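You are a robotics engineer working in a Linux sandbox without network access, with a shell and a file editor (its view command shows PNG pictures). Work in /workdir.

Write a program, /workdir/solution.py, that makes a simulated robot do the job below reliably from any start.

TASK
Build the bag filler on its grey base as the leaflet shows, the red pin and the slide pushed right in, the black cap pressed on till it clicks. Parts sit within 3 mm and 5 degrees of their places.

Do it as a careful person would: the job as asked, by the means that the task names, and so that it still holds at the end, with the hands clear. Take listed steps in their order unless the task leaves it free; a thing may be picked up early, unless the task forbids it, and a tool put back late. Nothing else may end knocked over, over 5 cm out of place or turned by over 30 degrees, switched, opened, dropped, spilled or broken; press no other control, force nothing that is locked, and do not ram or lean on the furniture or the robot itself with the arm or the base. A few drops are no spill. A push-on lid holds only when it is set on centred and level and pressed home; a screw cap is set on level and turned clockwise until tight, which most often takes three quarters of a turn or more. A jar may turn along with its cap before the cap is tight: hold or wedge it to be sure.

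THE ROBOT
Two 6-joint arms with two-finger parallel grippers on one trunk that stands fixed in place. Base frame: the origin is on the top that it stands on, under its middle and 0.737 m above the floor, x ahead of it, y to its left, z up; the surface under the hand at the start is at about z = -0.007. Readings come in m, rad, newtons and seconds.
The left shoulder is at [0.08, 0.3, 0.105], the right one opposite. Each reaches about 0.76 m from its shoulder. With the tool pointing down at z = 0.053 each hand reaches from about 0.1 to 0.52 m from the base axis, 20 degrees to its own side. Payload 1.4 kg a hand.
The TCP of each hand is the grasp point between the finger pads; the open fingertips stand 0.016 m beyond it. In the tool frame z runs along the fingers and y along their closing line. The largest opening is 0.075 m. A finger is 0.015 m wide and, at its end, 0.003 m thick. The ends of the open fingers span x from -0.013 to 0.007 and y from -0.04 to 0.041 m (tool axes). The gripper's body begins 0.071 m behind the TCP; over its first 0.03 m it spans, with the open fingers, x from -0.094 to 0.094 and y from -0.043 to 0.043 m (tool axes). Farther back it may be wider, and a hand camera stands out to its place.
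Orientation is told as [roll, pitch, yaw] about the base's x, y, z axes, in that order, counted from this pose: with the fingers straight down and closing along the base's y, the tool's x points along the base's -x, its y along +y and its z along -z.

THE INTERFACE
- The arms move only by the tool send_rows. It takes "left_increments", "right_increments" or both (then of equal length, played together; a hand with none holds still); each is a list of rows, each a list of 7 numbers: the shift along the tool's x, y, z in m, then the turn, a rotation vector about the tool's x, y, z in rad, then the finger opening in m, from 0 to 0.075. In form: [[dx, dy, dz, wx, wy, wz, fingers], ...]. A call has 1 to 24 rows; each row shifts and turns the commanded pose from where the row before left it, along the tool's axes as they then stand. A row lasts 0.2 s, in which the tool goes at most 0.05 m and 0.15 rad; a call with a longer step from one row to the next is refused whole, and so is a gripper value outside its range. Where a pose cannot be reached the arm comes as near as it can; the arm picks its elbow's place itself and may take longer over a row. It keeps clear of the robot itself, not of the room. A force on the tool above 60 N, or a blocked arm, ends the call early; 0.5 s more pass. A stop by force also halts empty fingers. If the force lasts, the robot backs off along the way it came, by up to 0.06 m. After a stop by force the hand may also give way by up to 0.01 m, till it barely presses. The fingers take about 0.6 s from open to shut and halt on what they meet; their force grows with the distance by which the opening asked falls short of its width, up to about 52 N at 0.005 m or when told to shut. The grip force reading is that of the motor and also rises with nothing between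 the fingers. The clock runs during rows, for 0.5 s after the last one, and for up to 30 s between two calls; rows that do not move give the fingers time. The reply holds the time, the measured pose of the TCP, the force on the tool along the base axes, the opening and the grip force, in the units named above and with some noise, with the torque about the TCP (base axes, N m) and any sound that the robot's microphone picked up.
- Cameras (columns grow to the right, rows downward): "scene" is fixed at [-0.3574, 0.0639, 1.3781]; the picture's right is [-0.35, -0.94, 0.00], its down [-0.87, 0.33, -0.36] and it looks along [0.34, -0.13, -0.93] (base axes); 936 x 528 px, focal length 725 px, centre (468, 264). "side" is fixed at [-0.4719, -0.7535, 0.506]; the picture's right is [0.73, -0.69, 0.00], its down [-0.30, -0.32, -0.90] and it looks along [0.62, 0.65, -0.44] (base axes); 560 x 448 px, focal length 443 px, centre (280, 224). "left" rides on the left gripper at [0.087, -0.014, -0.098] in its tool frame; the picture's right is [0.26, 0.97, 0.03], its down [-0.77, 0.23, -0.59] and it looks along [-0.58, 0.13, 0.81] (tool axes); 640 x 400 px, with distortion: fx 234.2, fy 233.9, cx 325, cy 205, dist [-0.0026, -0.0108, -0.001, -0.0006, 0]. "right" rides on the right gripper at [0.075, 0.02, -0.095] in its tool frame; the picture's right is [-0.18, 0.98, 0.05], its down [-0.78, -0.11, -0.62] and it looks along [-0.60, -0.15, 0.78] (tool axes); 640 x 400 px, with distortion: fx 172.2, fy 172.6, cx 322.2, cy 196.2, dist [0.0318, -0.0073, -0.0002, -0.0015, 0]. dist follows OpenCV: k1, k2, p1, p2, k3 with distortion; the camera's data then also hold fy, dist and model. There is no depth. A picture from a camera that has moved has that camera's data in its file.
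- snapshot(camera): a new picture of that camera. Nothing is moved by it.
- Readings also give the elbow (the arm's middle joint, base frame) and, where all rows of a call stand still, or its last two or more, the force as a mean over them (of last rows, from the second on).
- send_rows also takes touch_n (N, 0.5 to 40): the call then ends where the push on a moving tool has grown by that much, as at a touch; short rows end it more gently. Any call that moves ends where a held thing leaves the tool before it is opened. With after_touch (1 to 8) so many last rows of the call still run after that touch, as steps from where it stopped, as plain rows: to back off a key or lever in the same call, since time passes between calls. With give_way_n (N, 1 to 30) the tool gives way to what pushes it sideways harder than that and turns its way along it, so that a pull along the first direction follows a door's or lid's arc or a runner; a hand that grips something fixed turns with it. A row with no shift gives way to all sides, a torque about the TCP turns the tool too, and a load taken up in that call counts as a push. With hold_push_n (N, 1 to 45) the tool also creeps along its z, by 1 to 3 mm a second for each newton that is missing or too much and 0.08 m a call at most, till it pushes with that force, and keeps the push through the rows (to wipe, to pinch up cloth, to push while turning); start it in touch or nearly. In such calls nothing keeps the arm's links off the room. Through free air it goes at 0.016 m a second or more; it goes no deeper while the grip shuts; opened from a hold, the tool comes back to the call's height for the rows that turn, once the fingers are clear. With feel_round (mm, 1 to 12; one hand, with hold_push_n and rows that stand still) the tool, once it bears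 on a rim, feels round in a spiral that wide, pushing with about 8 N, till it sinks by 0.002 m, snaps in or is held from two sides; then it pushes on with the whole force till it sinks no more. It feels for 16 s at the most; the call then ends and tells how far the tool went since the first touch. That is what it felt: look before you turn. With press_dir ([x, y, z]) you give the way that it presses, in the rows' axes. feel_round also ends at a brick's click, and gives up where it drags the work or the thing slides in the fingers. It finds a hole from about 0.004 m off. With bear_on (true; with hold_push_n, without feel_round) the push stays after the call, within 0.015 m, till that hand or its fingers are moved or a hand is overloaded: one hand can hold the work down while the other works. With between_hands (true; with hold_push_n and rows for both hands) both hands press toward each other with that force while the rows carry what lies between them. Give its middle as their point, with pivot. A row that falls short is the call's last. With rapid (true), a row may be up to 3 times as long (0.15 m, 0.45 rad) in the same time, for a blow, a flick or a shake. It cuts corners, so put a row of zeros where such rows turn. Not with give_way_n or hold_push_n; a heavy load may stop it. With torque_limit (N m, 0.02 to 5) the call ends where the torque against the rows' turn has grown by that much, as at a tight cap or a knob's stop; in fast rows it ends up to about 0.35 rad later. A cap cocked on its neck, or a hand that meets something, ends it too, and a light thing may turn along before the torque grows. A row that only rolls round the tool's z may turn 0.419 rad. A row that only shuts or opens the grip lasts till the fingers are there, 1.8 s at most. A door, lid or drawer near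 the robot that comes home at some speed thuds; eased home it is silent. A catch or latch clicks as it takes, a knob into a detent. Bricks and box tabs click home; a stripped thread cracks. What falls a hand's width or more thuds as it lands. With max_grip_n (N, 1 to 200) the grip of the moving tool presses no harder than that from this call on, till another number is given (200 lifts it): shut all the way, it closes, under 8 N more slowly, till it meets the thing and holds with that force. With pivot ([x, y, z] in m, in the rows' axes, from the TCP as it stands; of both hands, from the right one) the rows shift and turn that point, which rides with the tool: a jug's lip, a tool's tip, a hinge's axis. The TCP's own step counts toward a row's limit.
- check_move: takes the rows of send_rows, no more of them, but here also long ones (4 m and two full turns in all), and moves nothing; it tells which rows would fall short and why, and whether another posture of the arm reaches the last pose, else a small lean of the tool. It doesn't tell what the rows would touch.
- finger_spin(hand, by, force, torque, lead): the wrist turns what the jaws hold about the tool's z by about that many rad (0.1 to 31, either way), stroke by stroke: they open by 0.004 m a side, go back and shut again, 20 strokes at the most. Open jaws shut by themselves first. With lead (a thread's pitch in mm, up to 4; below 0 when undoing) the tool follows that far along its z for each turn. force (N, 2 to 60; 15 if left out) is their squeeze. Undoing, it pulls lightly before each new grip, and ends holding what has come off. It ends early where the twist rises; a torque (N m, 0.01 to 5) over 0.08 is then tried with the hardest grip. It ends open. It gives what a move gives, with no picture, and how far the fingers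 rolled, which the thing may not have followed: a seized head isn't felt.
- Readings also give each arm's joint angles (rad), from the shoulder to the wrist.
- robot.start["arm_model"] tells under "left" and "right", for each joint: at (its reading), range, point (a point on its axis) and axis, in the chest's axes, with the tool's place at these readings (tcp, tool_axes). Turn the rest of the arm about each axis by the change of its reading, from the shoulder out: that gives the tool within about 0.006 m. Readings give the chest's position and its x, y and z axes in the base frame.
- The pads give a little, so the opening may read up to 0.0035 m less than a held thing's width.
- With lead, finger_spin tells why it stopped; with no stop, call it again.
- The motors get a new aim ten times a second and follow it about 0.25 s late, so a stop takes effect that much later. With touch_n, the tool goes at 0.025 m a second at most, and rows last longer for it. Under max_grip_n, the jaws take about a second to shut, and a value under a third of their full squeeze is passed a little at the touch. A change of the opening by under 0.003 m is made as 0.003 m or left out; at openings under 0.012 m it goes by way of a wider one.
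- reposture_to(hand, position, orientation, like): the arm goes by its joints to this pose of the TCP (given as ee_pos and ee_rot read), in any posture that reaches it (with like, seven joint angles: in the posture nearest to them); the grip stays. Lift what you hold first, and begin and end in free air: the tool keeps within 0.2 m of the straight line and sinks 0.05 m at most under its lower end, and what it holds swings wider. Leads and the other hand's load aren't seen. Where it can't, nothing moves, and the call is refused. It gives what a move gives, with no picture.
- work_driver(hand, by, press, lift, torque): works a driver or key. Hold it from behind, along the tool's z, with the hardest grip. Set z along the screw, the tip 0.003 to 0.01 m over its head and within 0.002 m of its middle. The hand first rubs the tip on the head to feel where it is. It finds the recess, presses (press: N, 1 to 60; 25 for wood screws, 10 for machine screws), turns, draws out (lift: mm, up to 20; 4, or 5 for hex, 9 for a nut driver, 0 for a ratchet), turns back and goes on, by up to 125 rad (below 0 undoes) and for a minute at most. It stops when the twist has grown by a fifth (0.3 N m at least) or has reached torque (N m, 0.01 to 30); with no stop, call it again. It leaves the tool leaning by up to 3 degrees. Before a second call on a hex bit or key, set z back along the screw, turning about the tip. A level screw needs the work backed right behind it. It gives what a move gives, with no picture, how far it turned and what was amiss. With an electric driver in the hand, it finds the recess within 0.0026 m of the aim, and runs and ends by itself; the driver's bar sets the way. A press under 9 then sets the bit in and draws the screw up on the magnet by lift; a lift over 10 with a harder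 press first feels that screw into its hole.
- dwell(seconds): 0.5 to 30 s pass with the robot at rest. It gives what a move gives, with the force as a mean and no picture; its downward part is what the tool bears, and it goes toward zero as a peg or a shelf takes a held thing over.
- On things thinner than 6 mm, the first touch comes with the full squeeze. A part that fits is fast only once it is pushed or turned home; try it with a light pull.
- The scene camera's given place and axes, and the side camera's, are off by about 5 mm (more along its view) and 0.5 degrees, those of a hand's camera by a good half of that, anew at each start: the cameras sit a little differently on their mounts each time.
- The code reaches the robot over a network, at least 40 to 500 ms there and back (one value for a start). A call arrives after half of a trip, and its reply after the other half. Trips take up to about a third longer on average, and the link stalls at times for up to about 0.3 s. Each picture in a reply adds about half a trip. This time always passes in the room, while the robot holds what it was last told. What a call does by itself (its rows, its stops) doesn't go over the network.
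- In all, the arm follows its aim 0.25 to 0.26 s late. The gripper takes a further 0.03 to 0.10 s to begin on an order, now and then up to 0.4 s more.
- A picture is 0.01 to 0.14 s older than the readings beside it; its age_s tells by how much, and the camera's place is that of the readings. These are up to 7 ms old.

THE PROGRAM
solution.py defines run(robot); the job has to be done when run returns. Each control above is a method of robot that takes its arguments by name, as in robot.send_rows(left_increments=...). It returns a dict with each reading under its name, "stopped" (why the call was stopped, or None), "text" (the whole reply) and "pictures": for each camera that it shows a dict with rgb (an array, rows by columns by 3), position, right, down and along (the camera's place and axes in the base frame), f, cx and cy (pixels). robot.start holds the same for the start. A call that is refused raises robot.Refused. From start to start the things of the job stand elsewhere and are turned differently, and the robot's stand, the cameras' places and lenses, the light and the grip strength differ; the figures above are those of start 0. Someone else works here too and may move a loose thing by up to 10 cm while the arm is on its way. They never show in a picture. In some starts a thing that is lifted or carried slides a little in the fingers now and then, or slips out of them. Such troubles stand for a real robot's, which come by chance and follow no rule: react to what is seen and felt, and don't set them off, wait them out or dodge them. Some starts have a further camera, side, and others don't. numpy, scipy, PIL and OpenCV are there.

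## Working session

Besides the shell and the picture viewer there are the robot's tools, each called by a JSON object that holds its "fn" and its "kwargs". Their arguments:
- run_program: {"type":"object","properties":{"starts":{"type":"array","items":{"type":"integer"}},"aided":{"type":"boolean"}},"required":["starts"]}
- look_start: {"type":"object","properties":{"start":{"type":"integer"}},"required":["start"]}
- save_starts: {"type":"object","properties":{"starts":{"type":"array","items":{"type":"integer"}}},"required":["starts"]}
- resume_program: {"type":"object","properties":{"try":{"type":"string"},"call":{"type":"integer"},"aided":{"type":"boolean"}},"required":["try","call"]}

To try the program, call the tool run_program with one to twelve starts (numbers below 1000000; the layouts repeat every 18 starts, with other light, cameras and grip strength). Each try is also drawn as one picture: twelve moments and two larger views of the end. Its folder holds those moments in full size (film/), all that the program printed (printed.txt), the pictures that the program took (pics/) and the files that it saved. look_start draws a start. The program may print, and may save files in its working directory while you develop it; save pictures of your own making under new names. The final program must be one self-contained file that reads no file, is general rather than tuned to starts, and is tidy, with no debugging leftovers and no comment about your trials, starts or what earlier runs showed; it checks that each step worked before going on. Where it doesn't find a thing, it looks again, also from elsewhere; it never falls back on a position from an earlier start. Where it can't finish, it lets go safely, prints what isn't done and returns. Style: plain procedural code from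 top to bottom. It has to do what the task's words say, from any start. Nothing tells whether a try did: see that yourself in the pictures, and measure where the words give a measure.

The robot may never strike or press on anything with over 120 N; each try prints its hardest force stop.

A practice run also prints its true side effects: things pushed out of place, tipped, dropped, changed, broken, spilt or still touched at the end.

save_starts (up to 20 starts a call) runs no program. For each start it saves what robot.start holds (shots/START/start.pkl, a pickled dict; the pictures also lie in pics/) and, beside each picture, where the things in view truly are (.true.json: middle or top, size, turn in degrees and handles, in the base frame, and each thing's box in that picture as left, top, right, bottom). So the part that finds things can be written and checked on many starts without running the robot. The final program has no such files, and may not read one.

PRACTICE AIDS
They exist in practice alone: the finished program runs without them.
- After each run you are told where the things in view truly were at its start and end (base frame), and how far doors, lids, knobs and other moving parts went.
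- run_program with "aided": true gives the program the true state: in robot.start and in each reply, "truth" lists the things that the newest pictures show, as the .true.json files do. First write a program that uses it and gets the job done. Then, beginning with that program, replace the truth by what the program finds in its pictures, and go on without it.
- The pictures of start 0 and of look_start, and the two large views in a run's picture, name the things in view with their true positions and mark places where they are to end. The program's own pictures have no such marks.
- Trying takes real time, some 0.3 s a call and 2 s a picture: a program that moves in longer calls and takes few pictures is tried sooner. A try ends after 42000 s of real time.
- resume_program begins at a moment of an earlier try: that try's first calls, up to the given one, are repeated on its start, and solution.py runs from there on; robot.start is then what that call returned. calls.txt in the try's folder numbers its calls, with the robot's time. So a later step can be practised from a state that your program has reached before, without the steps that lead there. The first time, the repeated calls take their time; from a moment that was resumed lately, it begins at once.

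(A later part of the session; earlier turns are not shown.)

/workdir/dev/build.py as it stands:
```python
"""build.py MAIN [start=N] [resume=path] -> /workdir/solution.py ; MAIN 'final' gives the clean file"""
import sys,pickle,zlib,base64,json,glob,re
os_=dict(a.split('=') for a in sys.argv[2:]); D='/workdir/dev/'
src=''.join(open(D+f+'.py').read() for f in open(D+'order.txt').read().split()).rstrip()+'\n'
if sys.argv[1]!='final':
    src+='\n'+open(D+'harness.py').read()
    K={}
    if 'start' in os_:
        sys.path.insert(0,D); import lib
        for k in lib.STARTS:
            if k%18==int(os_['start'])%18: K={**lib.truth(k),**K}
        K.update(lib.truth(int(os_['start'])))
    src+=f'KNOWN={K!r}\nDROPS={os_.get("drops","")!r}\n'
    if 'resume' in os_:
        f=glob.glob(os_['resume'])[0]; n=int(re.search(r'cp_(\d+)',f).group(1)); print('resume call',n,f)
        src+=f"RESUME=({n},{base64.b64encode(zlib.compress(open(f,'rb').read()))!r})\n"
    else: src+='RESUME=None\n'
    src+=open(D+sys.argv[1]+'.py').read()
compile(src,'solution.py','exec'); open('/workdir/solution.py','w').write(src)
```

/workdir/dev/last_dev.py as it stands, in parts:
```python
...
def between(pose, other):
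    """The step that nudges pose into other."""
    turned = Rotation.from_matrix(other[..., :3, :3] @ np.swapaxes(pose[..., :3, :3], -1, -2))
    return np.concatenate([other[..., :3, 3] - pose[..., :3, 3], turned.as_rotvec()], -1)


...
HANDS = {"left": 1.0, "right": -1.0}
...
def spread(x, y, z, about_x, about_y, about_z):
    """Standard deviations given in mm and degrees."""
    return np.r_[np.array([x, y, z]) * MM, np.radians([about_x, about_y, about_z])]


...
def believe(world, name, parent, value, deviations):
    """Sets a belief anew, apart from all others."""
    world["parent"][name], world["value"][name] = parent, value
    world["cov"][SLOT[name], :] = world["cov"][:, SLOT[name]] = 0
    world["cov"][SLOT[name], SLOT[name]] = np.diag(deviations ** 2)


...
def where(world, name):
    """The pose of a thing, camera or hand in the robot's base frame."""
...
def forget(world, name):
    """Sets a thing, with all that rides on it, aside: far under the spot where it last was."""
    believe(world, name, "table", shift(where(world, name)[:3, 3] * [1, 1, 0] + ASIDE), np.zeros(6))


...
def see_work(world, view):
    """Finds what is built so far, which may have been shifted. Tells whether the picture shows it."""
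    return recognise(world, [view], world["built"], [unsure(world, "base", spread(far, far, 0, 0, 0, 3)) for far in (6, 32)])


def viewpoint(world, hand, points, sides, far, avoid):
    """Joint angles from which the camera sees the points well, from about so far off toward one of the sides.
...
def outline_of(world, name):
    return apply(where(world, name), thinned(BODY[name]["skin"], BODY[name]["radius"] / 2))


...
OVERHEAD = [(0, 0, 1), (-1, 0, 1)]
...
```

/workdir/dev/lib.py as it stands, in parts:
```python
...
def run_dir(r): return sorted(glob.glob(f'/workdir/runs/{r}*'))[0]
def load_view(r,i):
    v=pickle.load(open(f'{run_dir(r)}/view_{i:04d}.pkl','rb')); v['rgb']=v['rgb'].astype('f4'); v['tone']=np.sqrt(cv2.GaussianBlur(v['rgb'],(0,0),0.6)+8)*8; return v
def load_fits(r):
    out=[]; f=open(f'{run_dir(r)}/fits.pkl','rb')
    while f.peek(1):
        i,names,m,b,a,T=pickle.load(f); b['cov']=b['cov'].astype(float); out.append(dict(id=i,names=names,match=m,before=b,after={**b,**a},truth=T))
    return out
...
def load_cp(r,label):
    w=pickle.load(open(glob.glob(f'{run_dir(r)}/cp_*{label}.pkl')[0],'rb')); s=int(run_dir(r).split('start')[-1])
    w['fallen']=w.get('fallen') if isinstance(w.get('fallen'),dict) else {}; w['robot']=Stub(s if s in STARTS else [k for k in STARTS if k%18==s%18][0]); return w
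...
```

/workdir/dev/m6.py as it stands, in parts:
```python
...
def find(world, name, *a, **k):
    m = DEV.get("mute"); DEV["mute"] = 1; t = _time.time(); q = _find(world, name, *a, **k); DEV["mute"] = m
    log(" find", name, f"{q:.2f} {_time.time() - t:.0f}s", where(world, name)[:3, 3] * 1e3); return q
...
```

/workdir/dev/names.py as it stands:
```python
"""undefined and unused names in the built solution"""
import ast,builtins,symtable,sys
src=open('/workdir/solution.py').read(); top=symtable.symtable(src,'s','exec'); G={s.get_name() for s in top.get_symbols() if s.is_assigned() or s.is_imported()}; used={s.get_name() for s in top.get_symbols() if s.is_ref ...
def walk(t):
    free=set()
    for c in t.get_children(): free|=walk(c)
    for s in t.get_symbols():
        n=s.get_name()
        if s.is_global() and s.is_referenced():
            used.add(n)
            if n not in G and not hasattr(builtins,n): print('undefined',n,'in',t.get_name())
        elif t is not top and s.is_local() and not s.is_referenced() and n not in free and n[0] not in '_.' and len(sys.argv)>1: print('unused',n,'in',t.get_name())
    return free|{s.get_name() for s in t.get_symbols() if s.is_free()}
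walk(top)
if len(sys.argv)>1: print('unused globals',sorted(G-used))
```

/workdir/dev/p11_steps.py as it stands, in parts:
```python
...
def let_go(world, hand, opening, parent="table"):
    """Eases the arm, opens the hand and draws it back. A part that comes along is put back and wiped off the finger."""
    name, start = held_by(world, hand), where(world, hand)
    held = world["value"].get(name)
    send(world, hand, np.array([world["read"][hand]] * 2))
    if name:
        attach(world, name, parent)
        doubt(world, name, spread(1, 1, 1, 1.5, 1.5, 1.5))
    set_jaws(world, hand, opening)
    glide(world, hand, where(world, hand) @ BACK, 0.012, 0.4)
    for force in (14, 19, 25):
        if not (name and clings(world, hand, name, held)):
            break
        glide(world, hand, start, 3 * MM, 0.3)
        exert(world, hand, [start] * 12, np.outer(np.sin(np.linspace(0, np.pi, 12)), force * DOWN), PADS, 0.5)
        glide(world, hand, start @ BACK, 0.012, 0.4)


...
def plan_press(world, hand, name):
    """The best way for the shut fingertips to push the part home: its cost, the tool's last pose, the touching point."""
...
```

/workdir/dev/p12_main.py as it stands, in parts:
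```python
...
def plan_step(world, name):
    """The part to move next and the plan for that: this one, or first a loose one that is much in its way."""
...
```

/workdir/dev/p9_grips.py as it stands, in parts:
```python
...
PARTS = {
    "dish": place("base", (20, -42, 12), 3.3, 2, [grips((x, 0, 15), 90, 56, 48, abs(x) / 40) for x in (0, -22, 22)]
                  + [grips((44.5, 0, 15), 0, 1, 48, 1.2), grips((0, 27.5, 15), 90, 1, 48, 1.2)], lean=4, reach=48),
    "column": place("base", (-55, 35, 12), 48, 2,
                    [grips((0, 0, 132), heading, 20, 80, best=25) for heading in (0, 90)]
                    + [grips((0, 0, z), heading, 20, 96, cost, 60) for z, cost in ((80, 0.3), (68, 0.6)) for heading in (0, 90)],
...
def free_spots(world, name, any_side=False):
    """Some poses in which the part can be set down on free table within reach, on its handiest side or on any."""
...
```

{"fn": "resume_program", "kwargs": {"try": "030_start40", "call": 345, "aided": true}}

```text
start 40: the program ran to its end; ended at 1106 s after 196 calls; force stops 0; side effects: none; picture: runs/034_start40/film.png
truly, at the start (base frame, m): filler base middle [0.343, 0.332, 0.023], turned -95.0 degrees; spill dish middle [0.158, 0.262, 0.003], turned -97.0 degrees; filler column middle [0.338, 0.743, 0.077], turned -55.0 degrees; red locking pin middle [0.286, 0.655, 0.017], turned -91.0 degrees; filler head middle [0.427, 0.531, 0.033], turned 44.0 degrees; bag spout middle [0.176, 0.396, 0.02], turned -47.0 degrees; portion slide middle [0.309, 0.11, 0.014], turned 142.0 degrees; slide cover middle [0.488, 0.355, 0.004], turned 81.0 degrees; cracker hopper middle [0.488, 0.011, 0.035], turned -134.0 degrees; hopper lid middle [0.454, 0.126, 0.007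], turned 113.0 degrees; column cap middle [0.083, 0.604, 0.0], turned -71.0 degrees; brass terminal nut middle [0.335, -0.242, -0.001], turned -136.0 degrees; heating element middle [0.426, -0.397, 0.015], turned -74.0 degrees; element board middle [0.426, -0.397, 0.005], turned -74.0 degrees; jaw cover middle [0.365, -0.172, -0.002], turned -8.0 degrees; brass terminal nut middle [0.241, -0.298, -0.001], turned -81.0 degrees
truly, at the end (base frame, m): filler base middle [0.343, 0.332, 0.023], turned -95.0 degrees; spill dish middle [0.298, 0.315, 0.015], turned -95.0 degrees; filler column middle [0.382, 0.383, 0.089], turned -95.0 degrees; red locking pin middle [0.377, 0.385, 0.026], turned -98.0 degrees; filler head middle [0.35, 0.339, 0.122], turned -95.0 degrees; bag spout middle [0.299, 0.315, 0.09], turned -126.0 degrees; portion slide middle [0.382, 0.307, 0.142], turned -95.0 degrees; slide cover middle [0.375, 0.307, 0.154], turned 85.0 degrees; cracker hopper middle [0.375, 0.307, 0.191], turned -92.0 degrees; hopper lid middle [0.376, 0.307, 0.24], turned 139.0 degrees; column cap middle [0.382, 0.382, 0.172], turned -167.0 degrees
the bag filler is built
```

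```bash
cd /workdir/dev; grep clings ../runs/034_start40/log.txt | cut -c1-60; python3 build.py m6 resume='../runs/030_start41/cp_*end.pkl'
```

```text
[351]  clings? [37.4 79.3] 24.403911130477884
[355]  clings? [38.0 79.8] 24.612225544847334
[359]  clings? [16.8 20.8] 73.84342869558884
[393]  clings? [40.4 32.1] 84.02064028355595
[434]  clings? [21.0 23.1] 67.27163955933224
[464]  clings? [36.6 31.3] 70.400859308136
[499]  clings? [36.7 37.4] 80.63916304984062
[533]  clings? [35.0 37.1] 64.95540774225707
resume call 299 ../runs/030_start41/cp_0299_end.pkl
```

{"fn": "resume_program", "kwargs": {"try": "030_start41", "call": 299, "aided": true}}

```text
start 41: the program ran to its end; ended at 1700 s after 415 calls; force stops 0; side effects: none; picture: runs/035_start41/film.png
truly, at the start (base frame, m): filler base middle [0.258, -0.026, 0.024], turned 82.0 degrees; spill dish middle [0.408, -0.134, 0.004], turned -85.0 degrees; filler column middle [0.564, 0.217, 0.078], turned 73.0 degrees; red locking pin middle [0.282, 0.289, 0.018], turned -96.0 degrees; filler head middle [0.365, 0.205, 0.034], turned -105.0 degrees; bag spout middle [0.056, -0.105, 0.021], turned 149.0 degrees; portion slide middle [0.216, -0.406, 0.015], turned -178.0 degrees; slide cover middle [0.214, -0.194, 0.005], turned 38.0 degrees; cracker hopper middle [0.429, -0.407, 0.036], turned -154.0 degrees; hopper lid middle [0.385, -0.265, 0.008], turned 29.0 degrees; column cap middle [0.115, 0.15, 0.001], turned -169.0 degrees; filler parts board middle [0.373, 0.21, 0.009], turned -96.0 degrees; insulating bar middle [0.25, -0.508, 0.0], turned -7.0 degrees; black arm grip middle [0.47, -0.55, 0.002], turned -101.0 degrees; filler leaflet middle [0.611, -0.075, 0.126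], turned -96.0 degrees; jaw cover middle [0.213, -0.553, -0.001], turned -9.0 degrees
truly, at the end (base frame, m): filler base middle [0.258, -0.026, 0.024], turned 82.0 degrees; spill dish middle [0.303, -0.011, 0.016], turned -98.0 degrees; filler column middle [0.216, -0.074, 0.09], turned 82.0 degrees; red locking pin middle [0.222, -0.077, 0.027], turned 70.0 degrees; filler head middle [0.25, -0.032, 0.122], turned 82.0 degrees; bag spout middle [0.302, -0.012, 0.09], turned 171.0 degrees; portion slide middle [0.22, 0.002, 0.142], turned 82.0 degrees; slide cover middle [0.227, 0.001, 0.154], turned 83.0 degrees; cracker hopper middle [0.227, 0.002, 0.191], turned -74.0 degrees; hopper lid middle [0.227, 0.003, 0.24], turned 98.0 degrees; column cap middle [0.217, -0.073, 0.173], turned -176.0 degrees
the bag filler is built
```

```bash
cd /workdir/dev; python3 judge.py '03[45]*' | cut -c1-150; sed -i 's/for force in (14, 19, 25):/for force in (18, 24, 30):/' p11_steps.py; python3 build.py m6; python3 names.py
```

```text
034_start40 194 calls OK dis1.7 col1.1 pin1.0 hea0.3 cap2.2 spo0.8 sli0.8 cov1.4 hop1.0 lid1.2
035_start41 413 calls OK dis1.3 col1.7 pin1.3 hea1.0 cap2.4 spo2.0 sli1.0 cov1.5 hop1.6 lid1.2
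undefined lead in state
```

{"fn": "run_program", "kwargs": {"starts": [54,60,45,48,49,50,51,52,53], "aided": true}}

```text
start 54: the program ran to its end; ended at 1641 s after 584 calls; force stops 0; side effects: none; picture: runs/036_start54/film.png
truly, at the start (base frame, m): filler base middle [0.242, -0.124, 0.023], turned 76.0 degrees; spill dish middle [0.046, -0.147, 0.003], turned 15.0 degrees; filler column middle [0.049, 0.138, 0.077], turned -128.0 degrees; red locking pin middle [0.223, 0.253, 0.017], turned -96.0 degrees; filler head middle [0.339, 0.193, 0.033], turned 24.0 degrees; bag spout middle [-0.031, -0.45, 0.02], turned -32.0 degrees; portion slide middle [0.215, -0.292, 0.014], turned -145.0 degrees; slide cover middle [0.392, -0.024, 0.004], turned 1.0 degrees; cracker hopper middle [0.276, -0.45, 0.035], turned -26.0 degrees; hopper lid middle [0.335, -0.289, 0.007], turned -90.0 degrees; column cap middle [0.194, 0.131, 0.008], turned 12.0 degrees; filler parts board middle [0.313, 0.173, 0.008], turned -96.0 degrees; filler leaflet middle [0.541, -0.133, 0.126], turned -95.0 degrees; insulating bar middle [0.206, -0.556, -0.001], turned -3.0 degrees; black arm grip middle [0.372, -0.63, 0.001], turned -97.0 degrees; jaw cover middle [0.187, -0.627, -0.002], turned -6.0 degrees
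truly, at the end (base frame, m): filler base middle [0.242, -0.124, 0.023], turned 76.0 degrees; spill dish middle [0.287, -0.115, 0.015], turned -104.0 degrees; filler column middle [0.195, -0.168, 0.089], turned 76.0 degrees; filler head middle [0.234, -0.13, 0.121], turned 76.0 degrees; bag spout middle [0.288, -0.114, 0.089], turned 58.0 degrees; portion slide middle [0.208, -0.092, 0.142], turned 76.0 degrees; slide cover middle [0.215, -0.093, 0.154], turned 76.0 degrees; cracker hopper middle [0.215, -0.093, 0.191], turned 59.0 degrees; hopper lid middle [0.217, -0.091, 0.24], turned -44.0 degrees; column cap middle [0.196, -0.167, 0.172], turned 14.0 degrees
the bag filler is built

start 60: the program ran to its end; ended at 1513 s after 561 calls; force stops 0; side effects: none; picture: runs/036_start60/film.png
truly, at the start (base frame, m): filler base middle [0.329, 0.116, 0.026], turned -88.0 degrees; spill dish middle [0.206, -0.021, 0.006], turned -177.0 degrees; filler column middle [0.376, 0.248, 0.08], turned 67.0 degrees; red locking pin middle [0.26, 0.443, 0.02], turned -88.0 degrees; filler head middle [0.496, 0.565, 0.024], turned 154.0 degrees; bag spout middle [0.161, 0.247, 0.023], turned 12.0 degrees; portion slide middle [0.372, -0.158, 0.017], turned -14.0 degrees; slide cover middle [0.46, 0.143, 0.007], turned 94.0 degrees; cracker hopper middle [0.479, -0.223, 0.038], turned -15.0 degrees; hopper lid middle [0.441, -0.035, 0.01], turned -89.0 degrees; column cap middle [0.262, 0.277, 0.011], turned 136.0 degrees; insulating bar middle [0.311, -0.329, 0.002], turned -18.0 degrees; filler parts board middle [0.361, 0.375, 0.011], turned -88.0 degrees; jaw cover middle [0.303, -0.41, 0.001], turned -2.0 degrees; black arm grip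 middle [0.488, -0.456, 0.004], turned -81.0 degrees; brass terminal nut middle [0.252, -0.521, 0.002], turned -124.0 degrees
truly, at the end (base frame, m): filler base middle [0.329, 0.116, 0.026], turned -88.0 degrees; spill dish middle [0.287, 0.094, 0.018], turned 92.0 degrees; filler column middle [0.363, 0.172, 0.092], turned 92.0 degrees; red locking pin middle [0.357, 0.172, 0.03], turned -91.0 degrees; filler head middle [0.336, 0.124, 0.125], turned -88.0 degrees; bag spout middle [0.288, 0.095, 0.093], turned 179.0 degrees; portion slide middle [0.371, 0.096, 0.145], turned -89.0 degrees; slide cover middle [0.364, 0.095, 0.157], turned -88.0 degrees; cracker hopper middle [0.364, 0.093, 0.194], turned 14.0 degrees; hopper lid middle [0.365, 0.092, 0.243], turned -117.0 degrees; column cap middle [0.363, 0.171, 0.175], turned 107.0 degrees
the bag filler is built

start 45: the program did not end by itself; ended at 98 s after 35 calls; force stops 0; side effects: none; picture: runs/036_start45/film.png
truly, at the start (base frame, m): filler base middle [0.245, 0.31, 0.023], turned -91.0 degrees; spill dish middle [0.191, 0.123, 0.003], turned -74.0 degrees; filler column middle [0.312, 0.617, 0.085], turned -105.0 degrees; red locking pin middle [0.166, 0.627, 0.017], turned -95.0 degrees; filler head middle [0.289, 0.447, 0.033], turned 72.0 degrees; bag spout middle [0.075, 0.124, 0.02], turned 120.0 degrees; portion slide middle [0.174, 0.016, 0.014], turned -90.0 degrees; slide cover middle [0.381, 0.373, 0.004], turned -179.0 degrees; cracker hopper middle [0.405, -0.044, 0.035], turned -154.0 degrees; hopper lid middle [0.372, 0.16, 0.007], turned 68.0 degrees; column cap middle [0.068, 0.511, 0.0], turned -91.0 degrees; black arm grip middle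 [0.402, -0.205, 0.001], turned -91.0 degrees; filler leaflet middle [0.537, 0.387, 0.125], turned -88.0 degrees; heating element middle [0.387, -0.423, 0.015], turned -98.0 degrees; element board middle [0.387, -0.423, 0.005], turned -98.0 degrees; brass terminal nut middle [0.268, -0.265, -0.001], turned -134.0 degrees
truly, at the end (base frame, m): filler base middle [0.245, 0.31, 0.023], turned -91.0 degrees; spill dish middle [0.191, 0.123, 0.003], turned -74.0 degrees; filler column middle [0.312, 0.617, 0.085], turned -105.0 degrees; red locking pin middle [0.166, 0.627, 0.017], turned -95.0 degrees; filler head middle [0.289, 0.447, 0.033], turned 72.0 degrees; bag spout middle [0.075, 0.124, 0.02], turned 120.0 degrees; portion slide middle [0.174, 0.016, 0.014], turned -90.0 degrees; slide cover middle [0.381, 0.373, 0.004], turned -179.0 degrees; cracker hopper middle [0.405, -0.044, 0.035], turned -154.0 degrees; hopper lid middle [0.372, 0.16, 0.007], turned 68.0 degrees; column cap middle [0.068, 0.511, 0.0], turned -91.0 degrees; filler parts board middle [0.258, 0.548, 0.008], turned -95.0 degrees; filler leaflet middle [0.537, 0.387, 0.125], turned -88.0 degrees

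start 48: the program ran to its end; ended at 1467 s after 507 calls; force stops 0; side effects: none; picture: runs/036_start48/film.png
truly, at the start (base frame, m): filler base middle [0.31, 0.108, 0.024], turned -83.0 degrees; spill dish middle [0.126, -0.007, 0.004], turned -95.0 degrees; filler column middle [0.436, 0.44, 0.086], turned 95.0 degrees; red locking pin middle [0.268, 0.435, 0.018], turned -91.0 degrees; filler head middle [0.325, 0.379, 0.034], turned -108.0 degrees; bag spout middle [0.321, -0.107, 0.021], turned 75.0 degrees; portion slide middle [0.14, -0.167, 0.015], turned -126.0 degrees; slide cover middle [0.456, 0.108, 0.005], turned 2.0 degrees; cracker hopper middle [0.529, -0.219, 0.036], turned 81.0 degrees; hopper lid middle [0.452, -0.089, 0.008], turned -100.0 degrees; column cap middle [0.176, 0.187, 0.001], turned 59.0 degrees; filler parts board middle [0.366, 0.364, 0.009], turned -91.0 degrees; insulating bar middle [0.297, -0.36, 0.0], turned -5.0 degrees; black arm grip middle [0.435, -0.467, 0.002], turned -36.0 degrees; jaw cover middle [0.255, -0.43, -0.001], turned -15.0 degrees; brass terminal nut middle [0.302, -0.501, 0.0], turned -116.0 degrees
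truly, at the end (base frame, m): filler base middle [0.31, 0.108, 0.024], turned -83.0 degrees; spill dish middle [0.271, 0.082, 0.016], turned -83.0 degrees; filler column middle [0.339, 0.166, 0.09], turned 97.0 degrees; red locking pin middle [0.333, 0.166, 0.028], turned -84.0 degrees; filler head middle [0.316, 0.116, 0.122], turned -83.0 degrees; bag spout middle [0.271, 0.082, 0.09], turned 141.0 degrees; portion slide middle [0.354, 0.091, 0.143], turned -84.0 degrees; slide cover middle [0.347, 0.09, 0.155], turned -84.0 degrees; cracker hopper middle [0.348, 0.088, 0.192], turned 116.0 degrees; hopper lid middle [0.348, 0.087, 0.241], turned -123.0 degrees; column cap middle [0.339, 0.165, 0.173], turned 140.0 degrees
the bag filler is built

start 49: the program ran to its end; ended at 1264 s after 480 calls; force stops 0; side effects: none; picture: runs/036_start49/film.png
truly, at the start (base frame, m): filler base middle [0.335, 0.063, 0.027], turned -99.0 degrees; spill dish middle [0.175, 0.0, 0.007], turned -167.0 degrees; filler column middle [0.521, 0.19, 0.089], turned 78.0 degrees; red locking pin middle [0.316, 0.369, 0.021], turned -96.0 degrees; filler head middle [0.456, 0.504, 0.026], turned -157.0 degrees; bag spout middle [0.111, 0.087, 0.024], turned 155.0 degrees; portion slide middle [0.228, -0.16, 0.018], turned -170.0 degrees; slide cover middle [0.47, 0.022, 0.008], turned 65.0 degrees; cracker hopper middle [0.387, -0.236, 0.039], turned 92.0 degrees; hopper lid middle [0.373, -0.097, 0.011], turned -100.0 degrees; column cap middle [0.196, 0.222, 0.004], turned -77.0 degrees; filler parts board middle [0.407, 0.289, 0.012], turned -96.0 degrees; insulating bar middle [0.277, -0.377, 0.003], turned -6.0 degrees; black arm grip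 middle [0.436, -0.506, 0.006], turned -115.0 degrees; jaw cover middle [0.252, -0.456, 0.003], turned -9.0 degrees; filler leaflet middle [0.631, 0.028, 0.13], turned -99.0 degrees
truly, at the end (base frame, m): filler base middle [0.335, 0.063, 0.027], turned -99.0 degrees; spill dish middle [0.29, 0.05, 0.019], turned 81.0 degrees; filler column middle [0.378, 0.111, 0.093], turned 81.0 degrees; red locking pin middle [0.373, 0.112, 0.031], turned -103.0 degrees; filler head middle [0.342, 0.07, 0.126], turned -99.0 degrees; bag spout middle [0.289, 0.05, 0.094], turned -139.0 degrees; portion slide middle [0.372, 0.035, 0.146], turned -99.0 degrees; slide cover middle [0.365, 0.036, 0.158], turned 81.0 degrees; cracker hopper middle [0.363, 0.035, 0.195], turned 127.0 degrees; hopper lid middle [0.362, 0.034, 0.244], turned -79.0 degrees; column cap middle [0.377, 0.11, 0.176], turned -101.0 degrees
the bag filler is built

start 50: the program ran to its end; ended at 1457 s after 544 calls; force stops 0; side effects: none; picture: runs/036_start50/film.png
truly, at the start (base frame, m): filler base middle [0.319, 0.174, 0.024], turned -99.0 degrees; spill dish middle [0.232, -0.017, 0.004], turned -124.0 degrees; filler column middle [0.457, 0.6, 0.078], turned 94.0 degrees; red locking pin middle [0.278, 0.478, 0.018], turned -94.0 degrees; filler head middle [0.435, 0.421, 0.034], turned 46.0 degrees; bag spout middle [0.151, 0.05, 0.021], turned 90.0 degrees; portion slide middle [0.159, -0.189, 0.015], turned 82.0 degrees; slide cover middle [0.465, 0.177, 0.005], turned -98.0 degrees; cracker hopper middle [0.415, -0.219, 0.036], turned -62.0 degrees; hopper lid middle [0.366, -0.077, 0.008], turned -100.0 degrees; column cap middle [0.171, 0.423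, 0.001], turned -8.0 degrees; insulating bar middle [0.256, -0.329, 0.0], turned -8.0 degrees; black arm grip middle [0.455, -0.434, 0.003], turned -112.0 degrees; brass terminal nut middle [0.265, -0.473, 0.001], turned -73.0 degrees; jaw cover middle [0.21, -0.413, 0.0], turned 17.0 degrees; filler parts board middle [0.372, 0.401, 0.009], turned -94.0 degrees
truly, at the end (base frame, m): filler base middle [0.319, 0.174, 0.024], turned -99.0 degrees; spill dish middle [0.273, 0.161, 0.016], turned -99.0 degrees; filler column middle [0.362, 0.223, 0.09], turned 81.0 degrees; red locking pin middle [0.356, 0.225, 0.028], turned -102.0 degrees; filler head middle [0.327, 0.181, 0.123], turned -99.0 degrees; bag spout middle [0.274, 0.161, 0.092], turned 158.0 degrees; portion slide middle [0.356, 0.146, 0.144], turned -99.0 degrees; slide cover middle [0.35, 0.148, 0.156], turned 81.0 degrees; cracker hopper middle [0.35, 0.146, 0.193], turned 5.0 degrees; hopper lid middle [0.35, 0.145, 0.242], turned -63.0 degrees; column cap middle [0.362, 0.222, 0.173], turned -108.0 degrees
the bag filler is built

start 51: the program ran to its end; ended at 1389 s after 510 calls; force stops 0; side effects: none; picture: runs/036_start51/film.png
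truly, at the start (base frame, m): filler base middle [0.304, 0.033, 0.025], turned -173.0 degrees; spill dish middle [0.46, 0.066, 0.005], turned -84.0 degrees; filler column middle [0.558, 0.34, 0.079], turned -141.0 degrees; red locking pin middle [0.165, 0.334, 0.019], turned -74.0 degrees; filler head middle [0.272, 0.296, 0.035], turned -88.0 degrees; bag spout middle [0.34, -0.089, 0.022], turned 28.0 degrees; portion slide middle [0.332, -0.286, 0.016], turned -173.0 degrees; slide cover middle [0.157, -0.129, 0.006], turned -168.0 degrees; cracker hopper middle [0.585, -0.199, 0.037], turned -168.0 degrees; hopper lid middle [0.467, -0.097, 0.009], turned -77.0 degrees; column cap middle [0.089, 0.14, 0.002], turned -2.0 degrees; insulating bar middle [0.373, -0.394, 0.001], turned 41.0 degrees; filler parts board middle [0.279, 0.293, 0.01], turned -74.0 degrees; black arm grip middle [0.556, -0.372, 0.004], turned -40.0 degrees; jaw cover middle [0.411, -0.479, 0.0], turned 12.0 degrees; brass terminal nut middle [0.453, -0.547, 0.002], turned -119.0 degrees
truly, at the end (base frame, m): filler base middle [0.253, 0.053, 0.025], turned -173.0 degrees; spill dish middle [0.227, 0.093, 0.017], turned 8.0 degrees; filler column middle [0.312, 0.026, 0.091], turned -172.0 degrees; red locking pin middle [0.312, 0.031, 0.029], turned 176.0 degrees; filler head middle [0.262, 0.047, 0.124], turned -172.0 degrees; bag spout middle [0.227, 0.093, 0.092], turned -39.0 degrees; portion slide middle [0.238, 0.009, 0.144], turned -173.0 degrees; slide cover middle [0.236, 0.015, 0.156], turned -172.0 degrees; cracker hopper middle [0.235, 0.014, 0.193], turned -118.0 degrees; hopper lid middle [0.235, 0.014, 0.242], turned -38.0 degrees; column cap middle [0.311, 0.026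, 0.174], turned -70.0 degrees
the bag filler is built

start 52: the program ran to its end; ended at 1654 s after 585 calls; force stops 0; side effects: none; picture: runs/036_start52/film.png
truly, at the start (base frame, m): filler base middle [0.328, 0.112, 0.026], turned -100.0 degrees; spill dish middle [0.161, 0.004, 0.006], turned 35.0 degrees; filler column middle [0.384, 0.537, 0.08], turned -139.0 degrees; red locking pin middle [0.316, 0.431, 0.02], turned -94.0 degrees; filler head middle [0.393, 0.345, 0.036], turned -100.0 degrees; bag spout middle [0.28, -0.079, 0.023], turned 8.0 degrees; portion slide middle [0.283, -0.199, 0.017], turned 3.0 degrees; slide cover middle [0.471, 0.05, 0.007], turned -38.0 degrees; cracker hopper middle [0.499, -0.245, 0.038], turned -24.0 degrees; hopper lid middle [0.439, -0.105, 0.01], turned -87.0 degrees; column cap middle [0.17, 0.247, 0.003], turned -33.0 degrees; filler parts board middle [0.41, 0.354, 0.011], turned -94.0 degrees; black arm grip middle [0.429, -0.39, 0.005], turned -112.0 degrees; insulating bar middle [0.279, -0.32, 0.002], turned -36.0 degrees; jaw cover middle [0.286, -0.422, 0.002], turned -15.0 degrees; brass terminal nut middle [0.301, -0.516, 0.003], turned -58.0 degrees
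truly, at the end (base frame, m): filler base middle [0.328, 0.112, 0.026], turned -100.0 degrees; spill dish middle [0.284, 0.1, 0.018], turned 81.0 degrees; filler column middle [0.371, 0.16, 0.092], turned 80.0 degrees; red locking pin middle [0.366, 0.162, 0.03], turned -103.0 degrees; filler head middle [0.336, 0.119, 0.125], turned -100.0 degrees; bag spout middle [0.283, 0.1, 0.093], turned 58.0 degrees; portion slide middle [0.365, 0.085, 0.145], turned -100.0 degrees; slide cover middle [0.359, 0.085, 0.157], turned -100.0 degrees; cracker hopper middle [0.358, 0.083, 0.194], turned 23.0 degrees; hopper lid middle [0.358, 0.082, 0.243], turned -111.0 degrees; column cap middle [0.371, 0.159, 0.175], turned -43.0 degrees
the bag filler is built

start 53: the program ran to its end; ended at 1490 s after 562 calls; force stops 0; side effects: none; picture: runs/036_start53/film.png
truly, at the start (base frame, m): filler base middle [0.32, 0.232, 0.024], turned -85.0 degrees; spill dish middle [0.13, 0.15, 0.004], turned 82.0 degrees; filler column middle [0.365, 0.39, 0.086], turned -146.0 degrees; red locking pin middle [0.256, 0.557, 0.018], turned -88.0 degrees; filler head middle [0.417, 0.594, 0.032], turned 101.0 degrees; bag spout middle [0.358, -0.031, 0.021], turned 23.0 degrees; portion slide middle [0.127, -0.011, 0.015], turned 140.0 degrees; slide cover middle [0.464, 0.232, 0.005], turned 15.0 degrees; cracker hopper middle [0.545, -0.065, 0.036], turned 164.0 degrees; hopper lid middle [0.455, 0.096, 0.008], turned -106.0 degrees; column cap middle [0.145, 0.41, 0.001], turned 69.0 degrees; jaw cover middle [0.341, -0.3, -0.001], turned 1.0 degrees; insulating bar middle [0.343, -0.214, 0.0], turned -7.0 degrees; black arm grip middle [0.511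, -0.254, 0.002], turned -63.0 degrees; brass terminal nut middle [0.33, -0.407, 0.0], turned -78.0 degrees; filler parts board middle [0.357, 0.491, 0.009], turned -88.0 degrees
truly, at the end (base frame, m): filler base middle [0.265, 0.234, 0.024], turned -84.0 degrees; spill dish middle [0.224, 0.209, 0.016], turned 96.0 degrees; filler column middle [0.295, 0.292, 0.09], turned -84.0 degrees; red locking pin middle [0.289, 0.292, 0.027], turned -85.0 degrees; filler head middle [0.272, 0.243, 0.123], turned -84.0 degrees; bag spout middle [0.226, 0.21, 0.091], turned 74.0 degrees; portion slide middle [0.309, 0.218, 0.143], turned -84.0 degrees; slide cover middle [0.302, 0.217, 0.155], turned -85.0 degrees; cracker hopper middle [0.302, 0.216, 0.192], turned -178.0 degrees; hopper lid middle [0.303, 0.215, 0.241], turned -144.0 degrees; column cap middle [0.295, 0.291, 0.173], turned -43.0 degrees
the bag filler is built
```

```bash
cd /workdir/dev; ls -la --time-style=full-iso ../runs/036_start45 | tail -22 | cut -c24-110; tail -8 ../runs/036_start45/log.txt | cut -c1-160; cat ../runs/036_start45/printed.txt | tail; tail -3 ../runs/036_start45/calls.txt | cut -c1-200; dmesg 2>/dev/null | tail -5; cat /sys/fs/cgroup/memory.events /sys/fs/cgroup/memory.peak /sys/fs/cgroup/memory.max 2>/dev/null; free -m; df -h /workdir | tail -1; python3 judge.py '036*' | cut -c1-150; python3 moves.py '036*' | cut -c1-400
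```

```text
nt    4096 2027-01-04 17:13:37.150839116 +0000 pics
nt       0 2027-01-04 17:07:04.419626801 +0000 printed.txt
nt  128372 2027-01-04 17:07:04.052655753 +0000 solution.py
nt 1483570 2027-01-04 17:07:08.419606942 +0000 view_0001.pkl
nt  768945 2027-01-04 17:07:14.638724752 +0000 view_0005.pkl
nt  768946 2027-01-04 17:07:16.500271021 +0000 view_0007.pkl
nt 1483570 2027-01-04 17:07:17.446825238 +0000 view_0008.pkl
nt  768945 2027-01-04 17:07:19.422825310 +0000 view_0010.pkl
nt  768946 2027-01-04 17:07:21.459803595 +0000 view_0012.pkl
nt 1483570 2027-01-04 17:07:22.248351268 +0000 view_0013.pkl
nt  768945 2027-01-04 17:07:24.404091280 +0000 view_0015.pkl
nt  768946 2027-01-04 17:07:26.498923365 +0000 view_0017.pkl
nt 1483570 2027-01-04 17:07:27.561884321 +0000 view_0018.pkl
nt  768945 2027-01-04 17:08:48.161225167 +0000 view_0020.pkl
nt  768946 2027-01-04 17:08:51.293568890 +0000 view_0022.pkl
nt 1483570 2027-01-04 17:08:52.175192018 +0000 view_0023.pkl
nt  768945 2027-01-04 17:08:54.029742037 +0000 view_0025.pkl
nt  768946 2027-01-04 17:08:55.984819851 +0000 view_0027.pkl
nt 1483570 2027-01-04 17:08:56.911085156 +0000 view_0028.pkl
nt  768945 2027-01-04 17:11:25.254658944 +0000 view_0030.pkl
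nt  768945 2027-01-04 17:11:30.242412896 +0000 view_0032.pkl
nt  768945 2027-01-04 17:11:36.338834700 +0000 view_0035.pkl
[28]  find slide 1.29 30s [169.2 17.0 -9.4]
[28]  find cover 1.28 27s [383.3 376.4 -9.3]
[28]  find dish 1.23 20s [192.8 122.2 -9.4]
[28]  find column 0.77 28s [312.3 620.9 -1.6]
[28]  find cap 1.06 12s [66.4 514.4 -9.5]
[28]  find pin 0.90 4s [139.8 633.7 14.5]
[30]  see l30 column 69 69 moved [-0.0 0.4 0.3 0.3 -0.0 -0.3] err [0.4 4.3 -2.3] yaw -0.4 tilt 0.1/0
[32]  see l32 base 60 61 moved [0.0 -0.1 0.1 0.0 -0.1 -0.0] err [-0.3 2.3 -1.9] yaw 0.2 tilt 0.1/0
33 96.2 s send_rows
34 97.7 s send_rows
35 98.0 s snapshot
               total        used        free      shared  buff/cache   available
Mem:            3984         362        3210          13         656        3621
Swap:              0           0           0
/dev/vda        252G   14G   68G  17% /
/workdir/runs/036_start45 no log
036_start48 507 calls OK dis1.2 col1.3 pin0.6 hea1.4 cap2.2 spo0.8 sli0.5 cov0.8 hop2.7 lid1.2
036_start49 480 calls OK dis0.6 col1.0 pin0.9 hea1.1 cap2.4 spo1.0 sli1.3 cov1.6 hop2.6 lid1.6
036_start50 544 calls OK dis1.5 col0.5 pin1.5 hea0.7 cap2.2 spo1.4 sli1.2 cov0.3 hop2.5 lid1.2
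036_start51 510 calls OK dis1.4 col1.1 pin1.0 hea1.4 cap2.2 spo0.8 sli1.0 cov1.5 hop1.9 lid0.7
036_start52 585 calls OK dis1.0 col1.1 pin1.2 hea0.8 cap2.2 spo1.1 sli1.0 cov1.4 hop2.7 lid1.2
036_start53 562 calls OK dis1.6 col1.1 pin0.7 hea0.1 cap2.2 spo1.0 sli1.0 cov1.6 hop1.6 lid1.6
036_start54 584 calls BAD dis0.8 col1.0 pin0.5 hea1.1 cap2.4 spo0.7 sli1.6 cov2.4 hop1.0 lid[2, -1, -1, 0, 2]
036_start60 561 calls OK dis1.0 col1.0 pin0.5 hea0.9 cap2.2 spo1.7 sli1.1 cov1.9 hop2.5 lid1.6Traceback (most recent call last):
  File "/workdir/dev/moves.py", line 6, in <module>
    L=pickle.load(open(d+'/log.pkl','rb')); cps=sorted((int(m[1]),m[2]) for m in (re.search(r'cp_(\d+)_(\w+)',f) for f in glob.glob(d+'/cp_*'))); last={}; out=[]
                  ~~~~^^^^^^^^^^^^^^^^^^^
FileNotFoundError: [Errno 2] No such file or directory: '/workdir/runs/036_start45/log.pkl'
```

```bash
cd /workdir/dev; export OMP_NUM_THREADS=1 OPENBLAS_NUM_THREADS=1; cat > t_mem.py <<'E'
import resource,tracemalloc
from lib import *
import lib
rss=lambda: resource.getrusage(resource.RUSAGE_SELF).ru_maxrss//1024
print('import',rss()); tracemalloc.start(); P={}
def wrap(n):
    f=getattr(lib,n)
    def g(*a,**k):
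        b=tracemalloc.get_traced_memory()[0]; tracemalloc.reset_peak(); t=time.time(); r=f(*a,**k); o=P.get(n,(0,0)); P[n]=(max(o[0],(tracemalloc.get_traced_memory()[1]-b)>>20),round(o[1]+time.time()-t,1)); return r
    setattr(lib,n,g)
for n in 'first_guesses usable likely_tiles rough_poses tool_costs free_spots plan_press route viewpoint'.split(): wrap(n)
r='036_start49'; w=load_cp(r,'dish'); w['failed']={h:[] for h in HANDS}
V=[load_view(r,int(f[-8:-4])) for f in sorted(glob.glob(run_dir(r)+'/view_*'))[:16]]
for v in V: v['rgb']=v['rgb'].astype('u1')
for n in('slide','dish','cap','base'):
    p=where(w,n); forget(w,n); print(n,find(w,n,V),between(p,where(w,n))*U)
print('find',rss()); del V
see_work(w,load_view(r,[f['id'] for f in load_fits(r) if f['names']==['base']][0]))
for n in PARTS:
    m,p=plan_step(w,n); believe(w,n,PARTS[n]['parent'],PARTS[n]['pose'],spread(1,1,1,1,1,1)); w['built'].append(n)
    if PARTS[n]['force']: lib.plan_press(w,'left',n)
lib.viewpoint(w,'left',outline_of(w,'base'),OVERHEAD,.2,[]); lib.free_spots(w,'head',True)
print('plan',rss(),P)
E
python3 t_mem.py; grep -n '"rgb"\|"colours"\|"strong"' p*.py | cut -c1-140
```

```text
import 100
slide 1.2973053857116983 [ 0.02  0.14  0.01  0.02  0.01 -0.  ]
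dish 1.2616821498769253 [-0.1  -0.05 -0.07 -0.02  0.01 -0.01]
cap 1.0040881497288827 [-0.1   0.13 -0.04 -0.04  0.01 -0.02]
base 1.1924637508359217 [ 0.68 -0.13 -0.08 -0.11 -0.2  -0.24]
find 410
plan 541 {'usable': (189, 4.5), 'likely_tiles': (36, 6.7), 'rough_poses': (14, 15.9), 'first_guesses': (243, 0.5), 'tool_costs': (127, 30.2), 'plan_press': (67, 4.0), 'free_spots': (208, 3.0), 'viewpoint': (16, 0.7)}
p10_find.py:44:    return {**view, "colours": colours, "directions": directions, "strong": strong}
p10_find.py:62:    colours, (low, high) = sample(view["colours"], pixels), np.array(PATCHES[name][2]).T
p10_find.py:84:        edges = blurred(sample(view["strong"], pixels) * unexplained[..., None], 0.8 * size)
p3a_cam.py:10:    rgb = picture["rgb"].astype(np.float32)
p3a_cam.py:11:    return {"rgb": rgb, "tone": np.sqrt(blurred(rgb, 0.6) + 8) * 8,
p3a_cam.py:30:    return np.all((pixels > border) & (pixels < np.array(view["rgb"].shape[1::-1]) - 1 - border), -1)
```

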